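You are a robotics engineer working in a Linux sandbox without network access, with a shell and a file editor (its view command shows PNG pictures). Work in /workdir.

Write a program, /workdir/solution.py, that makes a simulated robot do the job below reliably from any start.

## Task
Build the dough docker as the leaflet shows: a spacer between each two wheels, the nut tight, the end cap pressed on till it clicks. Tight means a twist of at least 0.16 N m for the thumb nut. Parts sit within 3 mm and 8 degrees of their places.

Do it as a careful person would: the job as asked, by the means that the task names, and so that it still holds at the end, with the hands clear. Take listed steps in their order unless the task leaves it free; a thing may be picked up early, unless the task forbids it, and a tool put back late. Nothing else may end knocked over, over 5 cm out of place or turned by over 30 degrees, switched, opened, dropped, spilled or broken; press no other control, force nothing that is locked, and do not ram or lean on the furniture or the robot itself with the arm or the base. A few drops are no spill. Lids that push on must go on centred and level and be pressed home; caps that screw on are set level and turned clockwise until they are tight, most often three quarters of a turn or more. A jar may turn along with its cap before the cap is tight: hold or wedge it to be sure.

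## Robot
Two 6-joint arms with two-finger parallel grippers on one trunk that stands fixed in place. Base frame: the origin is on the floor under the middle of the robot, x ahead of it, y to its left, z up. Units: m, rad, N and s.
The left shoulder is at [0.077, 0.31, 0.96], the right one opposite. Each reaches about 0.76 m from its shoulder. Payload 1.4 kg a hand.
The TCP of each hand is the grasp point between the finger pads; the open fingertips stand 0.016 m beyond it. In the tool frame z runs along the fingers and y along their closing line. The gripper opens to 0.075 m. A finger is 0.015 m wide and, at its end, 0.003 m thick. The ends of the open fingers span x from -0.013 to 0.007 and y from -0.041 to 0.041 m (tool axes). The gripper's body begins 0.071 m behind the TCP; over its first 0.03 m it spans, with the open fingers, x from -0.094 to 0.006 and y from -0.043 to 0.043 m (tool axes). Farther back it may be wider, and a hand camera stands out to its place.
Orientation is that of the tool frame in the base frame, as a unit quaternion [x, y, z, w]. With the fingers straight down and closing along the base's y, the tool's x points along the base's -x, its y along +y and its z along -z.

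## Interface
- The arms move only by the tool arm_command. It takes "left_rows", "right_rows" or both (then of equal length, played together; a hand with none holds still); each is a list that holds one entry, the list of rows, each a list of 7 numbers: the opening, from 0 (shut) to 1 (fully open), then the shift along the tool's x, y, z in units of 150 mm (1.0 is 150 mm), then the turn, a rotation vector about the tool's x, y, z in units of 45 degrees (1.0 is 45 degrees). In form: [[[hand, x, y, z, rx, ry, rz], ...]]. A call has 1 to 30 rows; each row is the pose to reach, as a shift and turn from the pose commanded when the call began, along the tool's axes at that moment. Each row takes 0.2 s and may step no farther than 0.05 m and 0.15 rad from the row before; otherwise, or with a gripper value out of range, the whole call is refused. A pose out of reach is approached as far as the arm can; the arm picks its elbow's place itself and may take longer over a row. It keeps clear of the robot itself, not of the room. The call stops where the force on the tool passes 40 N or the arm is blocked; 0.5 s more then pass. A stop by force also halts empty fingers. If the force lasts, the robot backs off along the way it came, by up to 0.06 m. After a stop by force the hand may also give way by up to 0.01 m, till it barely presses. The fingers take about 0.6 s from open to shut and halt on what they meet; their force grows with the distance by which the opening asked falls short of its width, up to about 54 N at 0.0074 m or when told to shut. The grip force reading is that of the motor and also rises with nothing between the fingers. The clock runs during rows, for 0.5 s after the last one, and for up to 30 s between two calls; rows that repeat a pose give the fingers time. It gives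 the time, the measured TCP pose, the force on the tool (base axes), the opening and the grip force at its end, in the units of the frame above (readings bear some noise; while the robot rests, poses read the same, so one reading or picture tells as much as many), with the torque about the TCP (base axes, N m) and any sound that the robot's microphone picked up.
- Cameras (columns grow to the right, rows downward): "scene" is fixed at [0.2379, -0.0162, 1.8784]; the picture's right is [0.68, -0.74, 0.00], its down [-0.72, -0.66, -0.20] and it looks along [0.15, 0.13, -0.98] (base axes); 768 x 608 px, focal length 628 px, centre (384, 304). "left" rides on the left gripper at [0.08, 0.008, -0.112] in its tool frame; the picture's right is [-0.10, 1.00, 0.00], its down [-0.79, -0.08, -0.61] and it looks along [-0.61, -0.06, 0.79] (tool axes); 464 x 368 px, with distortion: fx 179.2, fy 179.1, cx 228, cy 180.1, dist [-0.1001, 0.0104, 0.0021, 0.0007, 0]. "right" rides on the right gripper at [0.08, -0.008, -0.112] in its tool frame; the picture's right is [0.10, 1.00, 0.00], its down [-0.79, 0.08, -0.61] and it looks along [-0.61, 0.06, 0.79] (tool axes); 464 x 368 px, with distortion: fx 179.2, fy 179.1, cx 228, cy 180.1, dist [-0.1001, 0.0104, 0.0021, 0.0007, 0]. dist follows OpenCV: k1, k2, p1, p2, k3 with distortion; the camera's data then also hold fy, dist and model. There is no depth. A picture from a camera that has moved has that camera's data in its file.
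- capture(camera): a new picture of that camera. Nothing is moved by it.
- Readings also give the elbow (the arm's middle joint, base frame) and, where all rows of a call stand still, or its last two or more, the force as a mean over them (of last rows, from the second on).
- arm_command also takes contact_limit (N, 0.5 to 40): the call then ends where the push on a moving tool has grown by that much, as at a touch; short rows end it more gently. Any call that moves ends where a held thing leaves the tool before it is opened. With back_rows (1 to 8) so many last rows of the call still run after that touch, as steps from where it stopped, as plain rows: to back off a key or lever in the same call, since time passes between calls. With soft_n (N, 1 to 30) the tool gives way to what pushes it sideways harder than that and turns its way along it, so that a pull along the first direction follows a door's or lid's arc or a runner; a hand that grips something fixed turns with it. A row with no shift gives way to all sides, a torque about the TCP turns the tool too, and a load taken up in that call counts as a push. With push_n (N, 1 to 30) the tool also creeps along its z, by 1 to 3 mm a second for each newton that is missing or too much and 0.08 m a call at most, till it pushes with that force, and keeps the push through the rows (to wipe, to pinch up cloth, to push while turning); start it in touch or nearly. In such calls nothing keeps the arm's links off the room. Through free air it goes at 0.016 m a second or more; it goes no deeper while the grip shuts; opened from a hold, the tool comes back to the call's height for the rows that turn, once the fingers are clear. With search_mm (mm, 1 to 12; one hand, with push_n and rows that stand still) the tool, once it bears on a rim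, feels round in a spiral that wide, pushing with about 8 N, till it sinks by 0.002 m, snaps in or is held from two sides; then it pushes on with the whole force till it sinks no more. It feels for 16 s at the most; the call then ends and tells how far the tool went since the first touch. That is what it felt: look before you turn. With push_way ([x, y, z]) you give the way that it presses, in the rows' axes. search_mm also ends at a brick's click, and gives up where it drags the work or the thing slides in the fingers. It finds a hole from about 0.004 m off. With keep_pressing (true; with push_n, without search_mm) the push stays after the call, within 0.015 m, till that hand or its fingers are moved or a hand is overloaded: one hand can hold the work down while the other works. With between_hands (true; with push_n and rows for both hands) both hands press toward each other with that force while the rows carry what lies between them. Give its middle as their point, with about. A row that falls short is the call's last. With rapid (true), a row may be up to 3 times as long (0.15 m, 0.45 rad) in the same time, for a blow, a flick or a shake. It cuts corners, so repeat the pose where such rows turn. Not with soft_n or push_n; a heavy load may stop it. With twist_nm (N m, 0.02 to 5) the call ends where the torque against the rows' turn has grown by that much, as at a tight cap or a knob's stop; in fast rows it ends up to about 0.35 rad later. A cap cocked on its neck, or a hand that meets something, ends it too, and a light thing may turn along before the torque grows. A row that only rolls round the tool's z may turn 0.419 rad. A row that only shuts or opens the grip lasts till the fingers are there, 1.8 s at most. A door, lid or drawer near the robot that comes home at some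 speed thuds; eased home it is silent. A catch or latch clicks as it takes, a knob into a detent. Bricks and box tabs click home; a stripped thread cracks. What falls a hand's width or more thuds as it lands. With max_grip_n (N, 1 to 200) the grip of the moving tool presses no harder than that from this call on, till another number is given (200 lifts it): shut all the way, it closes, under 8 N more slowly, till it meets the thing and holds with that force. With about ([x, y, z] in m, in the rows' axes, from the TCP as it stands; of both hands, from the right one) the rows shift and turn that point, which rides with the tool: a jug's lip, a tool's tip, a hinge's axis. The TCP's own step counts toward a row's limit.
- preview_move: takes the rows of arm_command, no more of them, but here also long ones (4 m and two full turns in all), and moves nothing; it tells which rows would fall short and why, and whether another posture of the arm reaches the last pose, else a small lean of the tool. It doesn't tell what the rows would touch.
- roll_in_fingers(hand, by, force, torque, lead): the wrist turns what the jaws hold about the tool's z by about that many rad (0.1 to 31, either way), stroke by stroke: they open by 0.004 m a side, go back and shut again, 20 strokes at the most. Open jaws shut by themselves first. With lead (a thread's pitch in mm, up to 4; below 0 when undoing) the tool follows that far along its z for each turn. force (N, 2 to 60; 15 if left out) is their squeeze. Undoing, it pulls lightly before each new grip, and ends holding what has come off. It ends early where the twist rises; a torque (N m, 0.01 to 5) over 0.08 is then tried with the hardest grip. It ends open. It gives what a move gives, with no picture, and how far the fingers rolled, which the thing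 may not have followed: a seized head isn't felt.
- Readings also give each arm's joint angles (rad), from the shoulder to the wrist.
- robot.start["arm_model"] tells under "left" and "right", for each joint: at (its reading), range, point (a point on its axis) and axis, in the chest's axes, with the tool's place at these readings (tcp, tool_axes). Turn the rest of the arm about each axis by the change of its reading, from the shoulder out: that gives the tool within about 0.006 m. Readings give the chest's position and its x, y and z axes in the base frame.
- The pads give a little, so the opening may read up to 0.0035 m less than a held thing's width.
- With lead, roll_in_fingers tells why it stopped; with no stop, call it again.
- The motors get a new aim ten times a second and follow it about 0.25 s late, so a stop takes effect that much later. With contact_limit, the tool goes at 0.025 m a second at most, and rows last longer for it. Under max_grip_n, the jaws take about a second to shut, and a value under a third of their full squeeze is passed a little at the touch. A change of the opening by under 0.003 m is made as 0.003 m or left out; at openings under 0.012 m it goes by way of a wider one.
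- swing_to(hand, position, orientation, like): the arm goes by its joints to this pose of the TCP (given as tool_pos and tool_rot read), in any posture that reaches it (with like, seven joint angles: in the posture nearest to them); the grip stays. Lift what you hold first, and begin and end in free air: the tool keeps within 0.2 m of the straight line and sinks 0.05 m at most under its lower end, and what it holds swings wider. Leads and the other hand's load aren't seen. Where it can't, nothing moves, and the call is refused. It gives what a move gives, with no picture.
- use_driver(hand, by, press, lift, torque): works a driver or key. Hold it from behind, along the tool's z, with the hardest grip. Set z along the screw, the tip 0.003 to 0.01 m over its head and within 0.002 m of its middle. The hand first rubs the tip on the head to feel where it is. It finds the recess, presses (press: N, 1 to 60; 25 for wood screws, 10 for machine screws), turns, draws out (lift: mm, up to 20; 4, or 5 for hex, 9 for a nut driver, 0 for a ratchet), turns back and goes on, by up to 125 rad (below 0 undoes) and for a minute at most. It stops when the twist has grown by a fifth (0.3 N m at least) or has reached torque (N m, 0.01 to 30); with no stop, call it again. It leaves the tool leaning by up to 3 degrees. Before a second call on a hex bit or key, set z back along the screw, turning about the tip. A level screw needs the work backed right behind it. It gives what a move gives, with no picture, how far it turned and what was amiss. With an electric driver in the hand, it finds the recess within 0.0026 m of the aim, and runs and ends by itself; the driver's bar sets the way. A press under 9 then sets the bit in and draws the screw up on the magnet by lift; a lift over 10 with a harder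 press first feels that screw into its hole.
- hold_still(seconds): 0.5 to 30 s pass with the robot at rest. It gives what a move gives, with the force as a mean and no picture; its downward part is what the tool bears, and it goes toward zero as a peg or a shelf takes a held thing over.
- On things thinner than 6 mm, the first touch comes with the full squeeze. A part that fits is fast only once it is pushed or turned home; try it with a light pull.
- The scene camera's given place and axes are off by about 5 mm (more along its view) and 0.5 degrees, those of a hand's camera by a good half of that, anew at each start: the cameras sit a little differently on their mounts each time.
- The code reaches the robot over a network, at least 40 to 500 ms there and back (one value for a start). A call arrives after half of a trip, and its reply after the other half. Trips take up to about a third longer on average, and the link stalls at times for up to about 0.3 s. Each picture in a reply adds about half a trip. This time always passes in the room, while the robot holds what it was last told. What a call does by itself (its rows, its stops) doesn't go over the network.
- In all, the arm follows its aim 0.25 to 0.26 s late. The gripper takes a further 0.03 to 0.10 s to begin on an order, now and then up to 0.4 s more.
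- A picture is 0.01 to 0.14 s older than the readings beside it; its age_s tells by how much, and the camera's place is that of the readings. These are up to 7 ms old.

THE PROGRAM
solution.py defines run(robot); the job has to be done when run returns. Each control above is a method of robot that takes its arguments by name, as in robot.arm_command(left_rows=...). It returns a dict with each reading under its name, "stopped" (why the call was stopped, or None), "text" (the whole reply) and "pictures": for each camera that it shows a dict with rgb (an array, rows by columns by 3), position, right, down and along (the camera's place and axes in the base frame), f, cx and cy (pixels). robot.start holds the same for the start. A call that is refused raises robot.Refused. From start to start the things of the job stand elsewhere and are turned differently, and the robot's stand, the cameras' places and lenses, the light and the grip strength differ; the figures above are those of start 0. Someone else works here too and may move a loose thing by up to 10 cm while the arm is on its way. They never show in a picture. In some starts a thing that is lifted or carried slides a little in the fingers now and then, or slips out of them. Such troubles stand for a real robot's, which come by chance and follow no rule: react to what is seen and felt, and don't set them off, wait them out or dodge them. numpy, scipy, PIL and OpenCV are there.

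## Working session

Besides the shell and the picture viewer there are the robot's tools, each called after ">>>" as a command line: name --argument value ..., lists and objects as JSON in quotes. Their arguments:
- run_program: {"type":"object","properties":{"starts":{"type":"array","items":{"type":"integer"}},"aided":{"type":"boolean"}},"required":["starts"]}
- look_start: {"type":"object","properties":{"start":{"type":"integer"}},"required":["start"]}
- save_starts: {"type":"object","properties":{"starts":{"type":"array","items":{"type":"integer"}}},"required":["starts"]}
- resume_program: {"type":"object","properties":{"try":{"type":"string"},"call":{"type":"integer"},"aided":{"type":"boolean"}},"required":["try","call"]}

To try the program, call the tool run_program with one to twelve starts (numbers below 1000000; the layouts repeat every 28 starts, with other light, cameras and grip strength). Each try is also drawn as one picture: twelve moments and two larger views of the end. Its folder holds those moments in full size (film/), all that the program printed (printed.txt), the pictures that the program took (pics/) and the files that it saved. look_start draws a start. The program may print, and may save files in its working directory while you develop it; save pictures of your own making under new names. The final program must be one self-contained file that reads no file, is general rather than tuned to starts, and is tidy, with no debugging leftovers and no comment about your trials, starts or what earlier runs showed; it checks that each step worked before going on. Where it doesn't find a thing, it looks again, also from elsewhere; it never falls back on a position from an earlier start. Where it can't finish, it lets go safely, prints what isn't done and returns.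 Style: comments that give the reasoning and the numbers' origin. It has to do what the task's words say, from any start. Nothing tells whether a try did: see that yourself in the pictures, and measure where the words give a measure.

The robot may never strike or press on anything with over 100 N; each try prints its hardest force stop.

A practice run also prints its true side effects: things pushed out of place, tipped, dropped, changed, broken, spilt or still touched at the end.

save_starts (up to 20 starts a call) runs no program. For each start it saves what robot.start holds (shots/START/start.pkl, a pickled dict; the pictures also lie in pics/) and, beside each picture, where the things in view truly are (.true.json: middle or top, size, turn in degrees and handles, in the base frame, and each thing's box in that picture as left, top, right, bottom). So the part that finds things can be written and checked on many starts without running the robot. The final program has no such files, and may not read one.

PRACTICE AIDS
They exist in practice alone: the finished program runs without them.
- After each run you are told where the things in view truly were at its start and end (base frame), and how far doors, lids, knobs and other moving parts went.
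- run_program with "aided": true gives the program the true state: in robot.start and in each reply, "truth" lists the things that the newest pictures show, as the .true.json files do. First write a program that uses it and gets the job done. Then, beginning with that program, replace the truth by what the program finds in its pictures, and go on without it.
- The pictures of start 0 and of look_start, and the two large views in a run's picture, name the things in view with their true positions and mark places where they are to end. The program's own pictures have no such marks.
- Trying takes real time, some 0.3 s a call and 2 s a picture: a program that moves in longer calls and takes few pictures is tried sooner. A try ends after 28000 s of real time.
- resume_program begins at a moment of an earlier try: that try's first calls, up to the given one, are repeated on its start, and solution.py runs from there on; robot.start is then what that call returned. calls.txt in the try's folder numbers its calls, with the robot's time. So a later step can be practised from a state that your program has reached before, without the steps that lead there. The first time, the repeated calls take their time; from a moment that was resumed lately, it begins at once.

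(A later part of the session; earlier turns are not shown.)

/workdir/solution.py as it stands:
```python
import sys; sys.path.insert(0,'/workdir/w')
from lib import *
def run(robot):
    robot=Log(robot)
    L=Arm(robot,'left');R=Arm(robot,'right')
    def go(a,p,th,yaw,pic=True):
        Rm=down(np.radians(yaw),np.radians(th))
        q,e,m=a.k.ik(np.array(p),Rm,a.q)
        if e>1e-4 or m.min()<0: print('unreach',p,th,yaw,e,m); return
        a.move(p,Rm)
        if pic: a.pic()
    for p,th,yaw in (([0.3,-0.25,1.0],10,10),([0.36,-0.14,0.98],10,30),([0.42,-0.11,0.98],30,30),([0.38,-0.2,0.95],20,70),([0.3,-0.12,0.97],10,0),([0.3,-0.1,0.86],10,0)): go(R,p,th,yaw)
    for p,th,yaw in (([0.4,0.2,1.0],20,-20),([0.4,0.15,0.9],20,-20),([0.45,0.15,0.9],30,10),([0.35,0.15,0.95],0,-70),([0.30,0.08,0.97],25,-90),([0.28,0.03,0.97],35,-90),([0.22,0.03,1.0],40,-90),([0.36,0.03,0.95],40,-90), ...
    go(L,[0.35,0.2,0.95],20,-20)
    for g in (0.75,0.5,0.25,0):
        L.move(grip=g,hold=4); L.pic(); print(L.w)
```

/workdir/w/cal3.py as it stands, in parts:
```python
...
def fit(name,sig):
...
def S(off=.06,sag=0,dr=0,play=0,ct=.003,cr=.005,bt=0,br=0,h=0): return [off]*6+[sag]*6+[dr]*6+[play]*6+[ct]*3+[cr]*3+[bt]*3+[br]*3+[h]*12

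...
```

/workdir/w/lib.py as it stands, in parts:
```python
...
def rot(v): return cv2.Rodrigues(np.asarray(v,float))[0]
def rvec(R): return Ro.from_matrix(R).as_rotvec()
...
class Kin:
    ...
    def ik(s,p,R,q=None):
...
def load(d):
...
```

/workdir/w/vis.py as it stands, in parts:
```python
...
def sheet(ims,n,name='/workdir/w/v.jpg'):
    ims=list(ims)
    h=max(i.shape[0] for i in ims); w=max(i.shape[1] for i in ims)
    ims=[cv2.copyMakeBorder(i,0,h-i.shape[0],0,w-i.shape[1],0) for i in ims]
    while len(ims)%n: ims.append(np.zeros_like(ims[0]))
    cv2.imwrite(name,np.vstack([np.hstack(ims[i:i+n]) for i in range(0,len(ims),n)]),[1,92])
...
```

```bash
cd /workdir/w; cat > t10.py <<'E'
import sys
src=open('cal3.py').read().split("X,P=fit('off+sag")[0]
exec(src)
M={}
for side in ('left','right'):
    vs=[v for v in V if v.side==side]
    M[side]=(np.mean([v.Rt.T@(v.C0-v.tcp) for v in vs],0),Ro.from_matrix([v.Rt.T@v.R0 for v in vs]).mean().as_matrix())
    print(side,M[side][0],rvec(M[side][1]))
for v in V: v.Cp,v.Rp=v.C0,v.R0
for mode in ('pic','tool','fk','avg'):
    for v in V:
        t,R=M[v.side]; Rt=Ro.from_quat(v.last[v.side+'_tool_rot']).as_matrix(); p=np.array(v.last[v.side+'_tool_pos'])
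        o={'pic':(v.Cp,v.Rp),'tool':(p+Rt@t,Rt@R),'fk':(v.tcp+v.Rt@t,v.Rt@R)}
        o['avg']=(np.mean([a[0] for a in o.values()],0),Ro.from_matrix([a[1] for a in o.values()]).mean().as_matrix())
        v.C0,v.R0=o[mode]
    fit(mode,S(sag=.01,bt=.02,br=.02,dr=.005))
E
python3 t10.py ../runs/004_start1 | cut -c1-330; python3 t10.py ../runs/005_start5 | cut -c1-330;  python3 t10.py ../runs/005_start0 | cut -c1-330
```

```text
left [ 0.0805  0.0081 -0.1117] [-0.495  -0.5481  1.6022]
right [ 0.0796 -0.0081 -0.1114] [-0.5329 -0.4824  1.4172]
pic rms px 0.209 med 0.108
    off [-0.08 -0.05  0.83 -4.29 -0.08  3.13] sag [-0.    0.05 -0.    0.28  0.29 -0.  ] dir [-0.07  0.    0.01  0.03 -0.08 -0.17] ct [-2.83 -1.13 -2.13] cr [-0.05  0.11  0.07] bt [-14.64   1.47  -3.26] br [ 0.09 -1.19  0.01]
    off [ 0.3  -0.42  0.09 -1.09  1.58 -2.33] sag [-0.    0.06  0.01  0.4   0.41  0.  ] dir [-0.11 -0.   -0.   -0.01 -0.06 -0.02] ct [1.27 1.54 0.72] cr [-0.4   0.23 -0.03] bt [-5.22  4.6  -2.33] br [-0.18 -0.82  0.03]
tool rms px 0.303 med 0.176
    off [-0.16  0.22  0.34 -4.08 -0.25  2.96] sag [ 0.    0.01  0.01  0.47  0.44 -0.  ] dir [-0.09 -0.02  0.01  0.15 -0.13 -0.29] ct [-3.45 -1.7  -2.8 ] cr [-0.09  0.21  0.2 ] bt [-15.42   2.46  -3.43] br [ 0.27 -0.78  0.02]
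    off [ 0.25 -1.84  0.58 -1.1   1.54 -2.56] sag [ 0.    0.06  0.04  0.3   0.72 -0.  ] dir [-0.13 -0.04 -0.05 -0.04 -0.06  0.01] ct [ 1.16  1.71 -0.  ] cr [-0.64  0.07 -0.03] bt [-3.48  5.77 -3.86] br [-0.32  0.13  0.03]
fk rms px 0.278 med 0.182
    off [-0.27  0.19 -0.   -4.04 -0.17  2.83] sag [-0.    0.01  0.05  0.32  0.17 -0.  ] dir [-0.08  0.01  0.02  0.08 -0.17 -0.28] ct [-3.08 -1.44 -2.94] cr [-0.17  0.09  0.08] bt [-16.58   1.53  -3.56] br [ 0.38 -0.72  0.03]
    off [ 0.17 -0.48  0.07 -1.16  1.47 -2.56] sag [0.   0.03 0.08 0.15 0.68 0.  ] dir [-0.1  -0.01 -0.   -0.04 -0.03  0.03] ct [ 0.5   3.02 -0.93] cr [-0.52  0.04 -0.06] bt [-4.45  4.6  -3.75] br [-0.14 -0.56  0.02]
avg rms px 0.221 med 0.134
    off [-0.17  0.11  0.39 -4.13 -0.16  2.97] sag [0.   0.02 0.02 0.36 0.3  0.  ] dir [-0.08 -0.    0.01  0.09 -0.13 -0.25] ct [-3.12 -1.43 -2.63] cr [-0.11  0.14  0.12] bt [-15.55   1.8   -3.46] br [ 0.25 -0.9   0.02]
    off [ 0.24 -0.93  0.25 -1.12  1.52 -2.5 ] sag [-0.    0.05  0.04  0.28  0.6   0.  ] dir [-0.11 -0.02 -0.02 -0.03 -0.05  0.01] ct [ 0.97  2.2  -0.12] cr [-0.51  0.09 -0.03] bt [-4.35  4.92 -3.36] br [-0.21 -0.41  0.03]
left [ 0.0802  0.0087 -0.1114] [-0.4968 -0.5479  1.603 ]
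right [ 0.0792 -0.0079 -0.1121] [-0.5334 -0.483   1.4172]
pic rms px 0.115 med 0.059
    off [-0.69 -0.15  0.05  0.19 -0.6   0.78] sag [ 0.   -0.02  0.01  0.    0.    0.  ] dir [-0. -0.  0.  0. -0. -0.] ct [ 0.03 -0.01 -0.02] cr [-0.   -0.   -0.01] bt [-1.43 -0.59  0.89] br [-0.06 -0.02  0.08]
    off [ 0.33 -0.82 -0.05 -1.04 -0.96 -0.43] sag [-0.   -0.13 -0.01 -0.    0.    0.  ] dir [ 0. -0.  0.  0. -0. -0.] ct [ 0.14 -0.04  0.19] cr [-0.01  0.01  0.  ] bt [-5.99 -1.9  -9.1 ] br [ 0.13 -0.07  0.04]
tool rms px 0.115 med 0.059
    off [-0.68 -0.13  0.07  0.25 -0.65  0.79] sag [ 0.   -0.02  0.01  0.    0.    0.  ] dir [-0. -0.  0. -0.  0.  0.] ct [ 0.03 -0.02 -0.03] cr [ 0.   -0.   -0.01] bt [-1.34 -0.76  1.18] br [-0.06 -0.02  0.08]
    off [ 0.33 -0.81 -0.03 -1.05 -1.   -0.43] sag [-0.   -0.13 -0.   -0.    0.   -0.  ] dir [ 0.  0. -0. -0. -0. -0.] ct [ 0.14 -0.05  0.2 ] cr [-0.01  0.01  0.  ] bt [-6.06 -1.91 -9.32] br [ 0.14 -0.07  0.04]
fk rms px 0.115 med 0.059
    off [-0.69 -0.15  0.05  0.19 -0.6   0.78] sag [ 0.   -0.02  0.01  0.    0.   -0.  ] dir [ 0.  0. -0. -0. -0.  0.] ct [ 0.03 -0.01 -0.02] cr [-0.   -0.   -0.01] bt [-1.43 -0.59  0.89] br [-0.06 -0.02  0.08]
    off [ 0.33 -0.82 -0.05 -1.04 -0.96 -0.43] sag [-0.   -0.13 -0.01 -0.    0.   -0.  ] dir [ 0. -0.  0. -0.  0. -0.] ct [ 0.14 -0.04  0.19] cr [-0.01  0.01  0.  ] bt [-5.99 -1.9  -9.1 ] br [ 0.13 -0.07  0.04]
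avg rms px 0.115 med 0.059
    off [-0.69 -0.14  0.06  0.21 -0.62  0.78] sag [-0.   -0.02  0.01  0.    0.    0.  ] dir [ 0.  0. -0.  0. -0. -0.] ct [ 0.03 -0.01 -0.02] cr [-0.   -0.   -0.01] bt [-1.4  -0.65  0.99] br [-0.06 -0.02  0.08]
    off [ 0.33 -0.82 -0.04 -1.05 -0.97 -0.43] sag [-0.   -0.13 -0.01 -0.    0.   -0.  ] dir [-0.  0.  0. -0.  0. -0.] ct [ 0.14 -0.04  0.19] cr [-0.01  0.01  0.  ] bt [-6.02 -1.91 -9.18] br [ 0.13 -0.07  0.04]
left [ 0.0807  0.0086 -0.1117] [-0.4973 -0.5479  1.6015]
right [ 0.0793 -0.0077 -0.1117] [-0.5321 -0.4836  1.4168]
pic rms px 0.181 med 0.090
    off [-0.75 -0.23 -0.14 -0.78 -1.07  0.7 ] sag [-0.   -0.04 -0.02 -0.    0.    0.  ] dir [ 0. -0.  0.  0.  0.  0.] ct [ 0.03 -0.    0.11] cr [-0.01  0.   -0.01] bt [-1.15 -0.11 -5.11] br [-0.1  -0.09  0.08]
    off [-0.18 -0.28 -0.11 -0.71 -0.35  0.08] sag [ 0.   -0.04 -0.02 -0.    0.   -0.  ] dir [ 0. -0.  0. -0. -0. -0.] ct [0.04 0.01 0.11] cr [-0. -0. -0.] bt [-1.71  0.24 -4.93] br [ 0.03 -0.05 -0.02]
tool rms px 0.181 med 0.090
    off [-0.7  -0.19 -0.12 -0.75 -1.01  0.64] sag [-0.   -0.03 -0.02 -0.    0.    0.  ] dir [ 0.  0. -0.  0. -0.  0.] ct [ 0.03 -0.    0.11] cr [-0.01  0.   -0.  ] bt [-1.09 -0.06 -5.04] br [-0.09 -0.08  0.08]
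    off [-0.16 -0.26 -0.11 -0.7  -0.34  0.04] sag [ 0.   -0.04 -0.01 -0.    0.    0.  ] dir [-0. -0. -0.  0.  0.  0.] ct [0.04 0.   0.11] cr [-0. -0. -0.] bt [-1.67  0.1  -4.83] br [ 0.03 -0.05 -0.02]
fk rms px 0.181 med 0.090
    off [-0.75 -0.23 -0.14 -0.78 -1.07  0.7 ] sag [-0.   -0.04 -0.02 -0.    0.   -0.  ] dir [ 0. -0. -0.  0. -0.  0.] ct [ 0.03 -0.    0.11] cr [-0.01  0.   -0.01] bt [-1.15 -0.11 -5.11] br [-0.1  -0.09  0.08]
    off [-0.18 -0.28 -0.11 -0.71 -0.35  0.08] sag [ 0.   -0.04 -0.02 -0.    0.   -0.  ] dir [-0.  0. -0.  0.  0. -0.] ct [0.04 0.01 0.11] cr [-0. -0. -0.] bt [-1.71  0.24 -4.93] br [ 0.03 -0.05 -0.02]
avg rms px 0.181 med 0.090
    off [-0.73 -0.22 -0.14 -0.77 -1.05  0.68] sag [-0.   -0.03 -0.02 -0.    0.    0.  ] dir [-0. -0. -0. -0. -0.  0.] ct [ 0.03 -0.    0.11] cr [-0.01  0.   -0.01] bt [-1.13 -0.09 -5.08] br [-0.1  -0.08  0.08]
    off [-0.17 -0.27 -0.11 -0.71 -0.35  0.07] sag [ 0.   -0.04 -0.02 -0.    0.    0.  ] dir [-0.  0. -0.  0. -0.  0.] ct [0.04 0.01 0.11] cr [-0. -0. -0.] bt [-1.7   0.19 -4.9 ] br [ 0.03 -0.05 -0.02]/workdir/w/cal.py:25: UserWarning: Optimal rotation is not uniquely or poorly defined for the given sets of vectors.
  if ok.sum()>=2: R=Ro.align_vectors(tr[m[ok]],rays[ok])[0].as_matrix()
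/workdir/w/cal.py:25: UserWarning: Optimal rotation is not uniquely or poorly defined for the given sets of vectors.
  if ok.sum()>=2: R=Ro.align_vectors(tr[m[ok]],rays[ok])[0].as_matrix()
```

```bash
cd /workdir; cat runs/005_start0/solution.py; cat > w/t11.py <<'E'
from lib import *
import sys
L=load(sys.argv[1]); st=L[0][2]; K={s:Kin(st,s) for s in('left','right')}
cmd={s:(np.array(st[s+'_tool_pos']),Ro.from_quat(st[s+'_tool_rot']).as_matrix()) for s in K}
qp={s:np.array(st[s+'_joint angles'])[J] for s in K}; qc=dict(qp)
for n,kw,r in L[1:]:
    for s in K:
        if n=='swing_to' and kw['hand']==s: cmd[s]=(np.array(kw['position']),Ro.from_quat(kw['orientation']).as_matrix())
        elif n=='arm_command' and s+'_rows' in kw:
            row=np.array(kw[s+'_rows'][0][-1]); p,R=cmd[s]; cmd[s]=(p+R@row[1:4]*0.15,R@rot(row[4:]*np.pi/4))
        else: continue
        q=np.array(r[s+'_joint angles'])[J]; c=K[s].ik(*cmd[s],q)[0]
        print(n[:3],s[0],len(kw.get(s+'_rows',[[]])[0]),'dcmd',((c-qc[s])*1000).round().astype(int),'dq',((q-qp[s])*1000).round().astype(int),'lag',((c-q)*1000).round().astype(int),((cmd[s][0]-r[s+'_tool_pos'])*1000).round(1),r[s+'_force'])
        qp[s]=q; qc[s]=c
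E
cd w; python3 t11.py ../runs/005_start0 | head -60
```

```text
import sys; sys.path.insert(0,'/workdir/w')
from lib import *
def run(robot):
    robot=Log(robot)
    a=Arm(robot,'left')
    p=np.array([0.5,0.2,0.98]); R=down(-0.22,np.radians(32))
    a.swing(p,R)
    def step(ds,lab=''):
        nonlocal p
        rows=[[1,*(R.T@np.array(d)/0.15),0,0,0] for d in ds]
        p=p+ds[-1]
        r=a.upd(robot.arm_command(left_rows=[np.array(rows).tolist()]))
        qc=a.k.ik(p,R,a.q)[0]; qm=a.k.ik(a.p,a.R,a.q)[0]
        print(lab,(np.array(ds[-1])*1000).round(1),'err',((a.p-p)*1000).round(1),'dq',((qm-qc)*1000).round(1),a.F,r['t'])
    step([[0,0,0]])
    for ax in range(3):
        e=np.eye(3)[ax]
        for d in [1]*6+[-1]*8: step([e*d*0.001])
        step([e*0.01,e*0.02],'big'); step([-e*0.01,-e*0.02],'big')
    for k in range(3):
        step([np.array([0.02,-0.02,0.02])*(-1)**k],'big')
        step([np.array([1,1,1])*(-1)**i*0.006*(1-i/11) for i in range(12)],'dither')
        step([np.array([np.cos(i*1.57),np.sin(i*1.57),np.cos(i*1.57+2)])*0.008*(1-i/23) for i in range(24)],'spiral')
swi l 0 dcmd [ 767  252  -91 -714  -10  544] dq [ 766  242  -84 -714  -12  541] lag [ 1 10 -7  0  2  3] [ 1.6 -0.4 -2.3] [1.0, 0.5, 0.0]
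arm l 1 dcmd [0 0 0 0 0 0] dq [2 2 0 0 0 2] lag [-1  8 -7  0  2  1] [ 1.7  0.4 -1.3] [-2.9, 0.8, -0.5]
arm l 1 dcmd [-1  4 -5  1  0  0] dq [ 0  0 -2  0  0  0] lag [ -2  12 -10   2   2   1] [ 2.7  0.4 -1.3] [-2.5, 0.7, -0.1]
arm l 1 dcmd [-1  4 -5  1  0  0] dq [ 0  9 -3  0  0 -2] lag [ -2   7 -12   3   1   2] [2.5 0.6 0.5] [-1.8, 0.3, -0.8]
arm l 1 dcmd [-1  4 -5  1  0  0] dq [ 0  3 -5  0  0  0] lag [ -3   8 -13   5   1   2] [2.2 0.7 0.3] [-3.1, -0.4, -0.6]
arm l 1 dcmd [-1  4 -5  1  0  0] dq [-2  4 -4  0 -2  0] lag [ -1   8 -14   6   3   1] [2.3 0.4 0.4] [-3.7, 0.5, -0.7]
arm l 1 dcmd [-1  4 -5  1  0  0] dq [  0   7 -10   2   2   0] lag [-2  5 -9  6  0  1] [ 0.8  0.8 -0.4] [-8.1, 0.8, -3.9]
arm l 1 dcmd [-1  4 -5  1  0  0] dq [ 0 -2  0 -2  0  0] lag [ -2  11 -15   9   0   1] [ 1.8  1.  -0.6] [-2.4, -0.6, -1.5]
arm l 1 dcmd [ 1 -4  5 -1  0  0] dq [0 0 0 0 0 0] lag [-2  7 -9  8  0  1] [ 0.8  1.  -0.6] [-1.9, -0.4, 0.1]
arm l 1 dcmd [ 1 -4  5 -2  0  0] dq [0 0 0 0 0 0] lag [-1  3 -4  6  1  1] [-0.2  0.9 -0.7] [-0.4, -0.2, 0.0]
arm l 1 dcmd [ 1 -4  5 -1  0  0] dq [0 0 0 0 0 2] lag [-1 -1  1  5  1  0] [-0.9  1.1 -0.7] [2.0, -0.8, 0.3]
arm l 1 dcmd [ 1 -4  5 -1  0  0] dq [ 2 -2  8  0  0  0] lag [-2 -3 -1  3  1  0] [-0.2  1.1  1.4] [4.4, -1.1, 1.4]
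arm l 1 dcmd [ 1 -4  5 -1  0  0] dq [-2  0  0  0  0  0] lag [ 0 -7  4  2  2  1] [-1.3  1.   1.6] [2.8, -1.6, 1.2]
arm l 1 dcmd [ 1 -4  5 -1  0  0] dq [ 2 -5  7  0  0  0] lag [-1 -6  2  0  2  1] [-0.6  0.7  1.3] [-0.6, 0.1, 1.5]
arm l 1 dcmd [ 1 -4  5 -1  0  0] dq [ 0 -2  4 -2  0  0] lag [-1 -8  4  1  2  2] [-0.9  0.9  1.7] [6.7, -2.2, 1.4]
arm l 1 dcmd [ 1 -4  5 -1  0  0] dq [ 0 -3  5 -1  0  0] lag [ 0 -9  4  1  2  2] [-1.   0.7  2.5] [7.2, -1.0, 2.2]
arm l 2 dcmd [ -11   80 -110   31   -6   -9] dq [ -9  63 -92  21  -2  -4] lag [ -2   8 -14  10  -1  -3] [ 1.1  0.7 -0.2] [-4.8, 0.4, -2.1]
arm l 2 dcmd [ 11 -80 110 -31   6   9] dq [  6 -67  96 -21   2   4] lag [ 3 -5  0  1  2  2] [-0.4 -1.4  1.7] [3.4, -0.9, 1.2]
arm l 1 dcmd [-2 -1  1  0 -1 -2] dq [0 0 0 0 0 0] lag [ 1 -5  1  0  1  0] [-0.3 -0.4  1.9] [3.3, 0.2, 0.8]
arm l 1 dcmd [-2 -1  1  0 -1 -2] dq [-2 -3  1  0  0  0] lag [ 0 -3  1  0  0 -2] [-0.1  0.   1.6] [1.8, -1.0, 1.1]
arm l 1 dcmd [-2 -1  1  0 -1 -2] dq [-2  0  0  0 -2 -2] lag [ 0 -4  2  0  1 -2] [-0.2 -0.1  1.7] [1.9, -0.8, 0.9]
arm l 1 dcmd [-2 -1  1  0 -1 -2] dq [0 0 0 0 0 0] lag [-3 -5  4 -1 -1 -4] [-0.2  0.9  1.7] [1.9, -0.3, 0.5]
arm l 1 dcmd [-2 -1  1  0 -1 -2] dq [-3  0  4 -2  0 -2] lag [-2 -6  1  1 -2 -4] [-0.3  1.   2.5] [0.8, -1.0, 0.1]
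arm l 1 dcmd [-2 -1  1  0 -1 -2] dq [-2  0  2 -2  0 -1] lag [-3 -7  0  3 -3 -5] [-0.4  1.   2.5] [1.7, -1.5, 1.5]
arm l 1 dcmd [ 2  1 -1  0  1  2] dq [0 0 0 0 0 0] lag [ 0 -6 -1  3 -2 -3] [-0.4  0.   2.5] [1.0, -1.1, 0.8]
arm l 1 dcmd [ 2  1 -1  0  1  2] dq [ 2 -4  0  0  0  1] lag [ 0 -1 -2  3 -1 -2] [-0.2 -0.3  1.4] [1.9, -1.2, -0.1]
arm l 1 dcmd [ 2  1 -1  0  1  2] dq [1 2 0 0 2 0] lag [ 2 -2 -3  4 -1  0] [-0.1 -0.3  1.7] [0.8, 0.1, 0.7]
arm l 1 dcmd [ 2  1 -1  0  1  2] dq [2 0 0 0 0 0] lag [ 2 -1 -5  4  0  2] [ 0.1 -0.8  1.6] [0.6, 0.2, 0.5]
arm l 1 dcmd [ 2  1 -1  0  1  2] dq [2 0 0 0 0 2] lag [ 3  0 -6  4  1  2] [ 0.2 -1.4  1.8] [2.4, -0.1, 1.7]
arm l 1 dcmd [ 2  1 -1  0  1  2] dq [3 0 0 0 0 3] lag [ 2  0 -7  5  2  1] [ 0.6 -0.6  1.5] [-0.5, 0.0, 0.3]
arm l 1 dcmd [ 2  1 -1  0  1  2] dq [ 0  0 -4  0  0  0] lag [ 4  1 -4  5  4  3] [-0.1 -1.1  0.4] [0.1, 1.6, -1.0]
arm l 1 dcmd [ 2  1 -1  0  1  2] dq [4 0 0 0 0 2] lag [ 3  2 -6  5  5  3] [ 0.2 -0.9  0.4] [0.1, 0.6, -0.4]
arm l 2 dcmd [-49 -16  22  -5 -26 -42] dq [-44  -9  14  -2 -16 -33] lag [-2 -5  2  2 -5 -5] [-0.7  1.2  1.5] [2.4, -1.5, 0.1]
arm l 2 dcmd [ 49  16 -22   5  26  42] dq [ 44   4 -14   2  18  35] lag [ 3  7 -6  5  3  1] [ 0.1 -0.5 -1.5] [-4.5, 1.5, -2.7]
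arm l 1 dcmd [ 0  0 -4  4  0  0] dq [ 0  0  2  0 -2 -2] lag [  3   7 -11   9   5   3] [ 0.2 -0.4 -0.6] [-2.1, 1.9, -0.8]
arm l 1 dcmd [ 0  0 -4  4  0  0] dq [ 2  0 -7  5  2  2] lag [ 1  7 -8  8  3  1] [ 0.4 -0.3 -1.3] [1.1, 0.8, -1.3]
arm l 1 dcmd [ 0  0 -4  4  0  0] dq [-2  0 -4  4 -2  0] lag [ 3  7 -8  8  5  1] [ 0.6 -0.5 -0.7] [-1.9, 1.2, -1.6]
arm l 1 dcmd [ 0  0 -4  4  0  0] dq [ 0  2 -5  3  0  0] lag [ 3  5 -7  9  5  1] [-0.2 -1.  -0.8] [3.5, -1.4, 0.7]
arm l 1 dcmd [ 0  0 -4  4  0  0] dq [0 0 0 4 0 0] lag [  3   5 -11   9   5   1] [ 0.3 -0.5  0.2] [-2.0, 0.4, -1.1]
arm l 1 dcmd [ 0  0 -4  4  0  0] dq [ 0  0 -7  5  0  0] lag [ 3  5 -8  8  5  1] [ 0.1 -0.7 -0.4] [3.0, -0.8, -0.1]
arm l 1 dcmd [ 0  0  4 -4  0  0] dq [0 0 0 0 0 0] lag [ 3  5 -4  4  5  1] [ 0.1 -0.5 -1.2] [-0.5, 1.3, 0.2]
arm l 1 dcmd [ 0  0  4 -4  0  0] dq [ 0  0  0 -2  0  0] lag [3 5 0 2 5 1] [ 0.  -0.5 -2.2] [1.0, 1.0, 0.5]
arm l 1 dcmd [ 0  0  4 -4  0  0] dq [ 0  0  4 -1  0  0] lag [ 3  5  0 -1  5  1] [ 0.  -0.3 -2.4] [1.3, 0.8, 0.0]
arm l 1 dcmd [ 0  0  4 -4  0  0] dq [ 0  0  1 -2  0  0] lag [ 3  5  3 -3  5  1] [-0.2 -0.3 -3.2] [5.5, -0.9, 2.1]
arm l 1 dcmd [ 0  0  4 -4  0  0] dq [ 2  0  6 -5  2  0] lag [ 1  5  1 -2  3  1] [ 0.  -0.4 -2.6] [1.1, 0.2, 1.8]
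arm l 1 dcmd [ 0  0  4 -4  0  0] dq [ 0  0  3 -4  0  0] lag [ 1  5  2 -2  3  1] [ 0.2 -0.4 -2.7] [1.2, -0.4, 1.1]
arm l 1 dcmd [ 0  0  4 -4  0  0] dq [ 0  0  4 -3  0  0] lag [ 1  5  1 -3  3  1] [ 0.2 -0.5 -2.8] [0.2, 0.5, 0.6]
arm l 1 dcmd [ 0  0  4 -4  0  0] dq [ 0  1  5 -7  0  0] lag [1 4 0 0 3 1] [-0.2  0.3 -2.4] [1.7, 1.0, 0.9]
arm l 2 dcmd [  0   2 -82  80   0   0] dq [  0   0 -74  71   0   0] lag [ 1  6 -8  9  3  1] [ 0.2  0.2 -0.5] [-3.1, 1.2, -4.8]
arm l 2 dcmd [  0  -2  82 -80   0   0] dq [  0   0  67 -64   0   2] lag [ 1  4  7 -7  3 -1] [-0.4  0.1 -3.8] [1.0, 0.4, 1.2]
arm l 1 dcmd [  35  105 -227  122   19   30] dq [  35  100 -206  106   19   28] lag [  1  10 -14   9   3   1] [ 1.  -0.8 -0.3] [-7.2, 2.7, -4.1]
arm l 12 dcmd [0 0 0 0 0 0] dq [  1  10 -11   7   3   3] lag [ 0  0 -3  2  0 -2] [ 0.1 -0.1  0.8] [-1.4, -0.4, -0.3]
arm l 24 dcmd [0 0 0 0 0 0] dq [ 0 -1  4  0  0  0] lag [ 0  1 -7  2  0 -2] [ 0.7 -0.4  1.5] [-0.3, 0.0, -0.8]
arm l 1 dcmd [ -35 -105  227 -122  -19  -30] dq [ -31  -96  215 -120  -14  -24] lag [-4 -9  5  0 -5 -8] [-1.1  1.7  1.6] [6.8, -1.7, 3.0]
arm l 12 dcmd [0 0 0 0 0 0] dq [ -2 -13  10  -4  -5  -6] lag [-2  4 -5  4  0 -2] [ 0.5  1.  -0.2] [4.0, -0.1, 0.3]
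arm l 24 dcmd [0 0 0 0 0 0] dq [-2  2  0  2  0  0] lag [ 0  2 -5  2  0 -2] [ 0.6 -0.1  0.8] [-0.2, 0.0, -0.9]
arm l 1 dcmd [  35  105 -227  122   19   30] dq [  32   94 -211  110   16   27] lag [  3  14 -21  14   3   1] [ 1.2 -1.2 -0.2] [-8.0, 3.6, -3.1]
arm l 12 dcmd [0 0 0 0 0 0] dq [  3  13 -14   9   3   3] lag [ 0  1 -7  5  0 -2] [0.1 0.1 0.7] [-0.4, 0.6, -0.5]
arm l 24 dcmd [0 0 0 0 0 0] dq [ 0  1 -4  1  0  0] lag [ 0  0 -3  4  0 -2] [-0.3  0.1  0.6] [0.0, -0.6, 0.1]
```

```bash
cd /workdir/w; cat > t12.py <<'E'
from vis import *
ims=[]
for run,side,idx in (('006_start1','right',5),('006_start1','left',2),('006_start1','left',10),('006_start1','left',11),('006_start1','left',12),('006_start1','left',13)):
    L=[r['pictures'][side] for n,kw,r in load('../runs/'+run) if side in r['pictures']]
    im=L[idx+1]['rgb'][135:215,150:310,::-1]
    ims.append(cv2.resize(im,None,fx=5,fy=5,interpolation=cv2.INTER_CUBIC))
sheet(ims,2)
E
python3 t12.py
```

```text
(no output)
```

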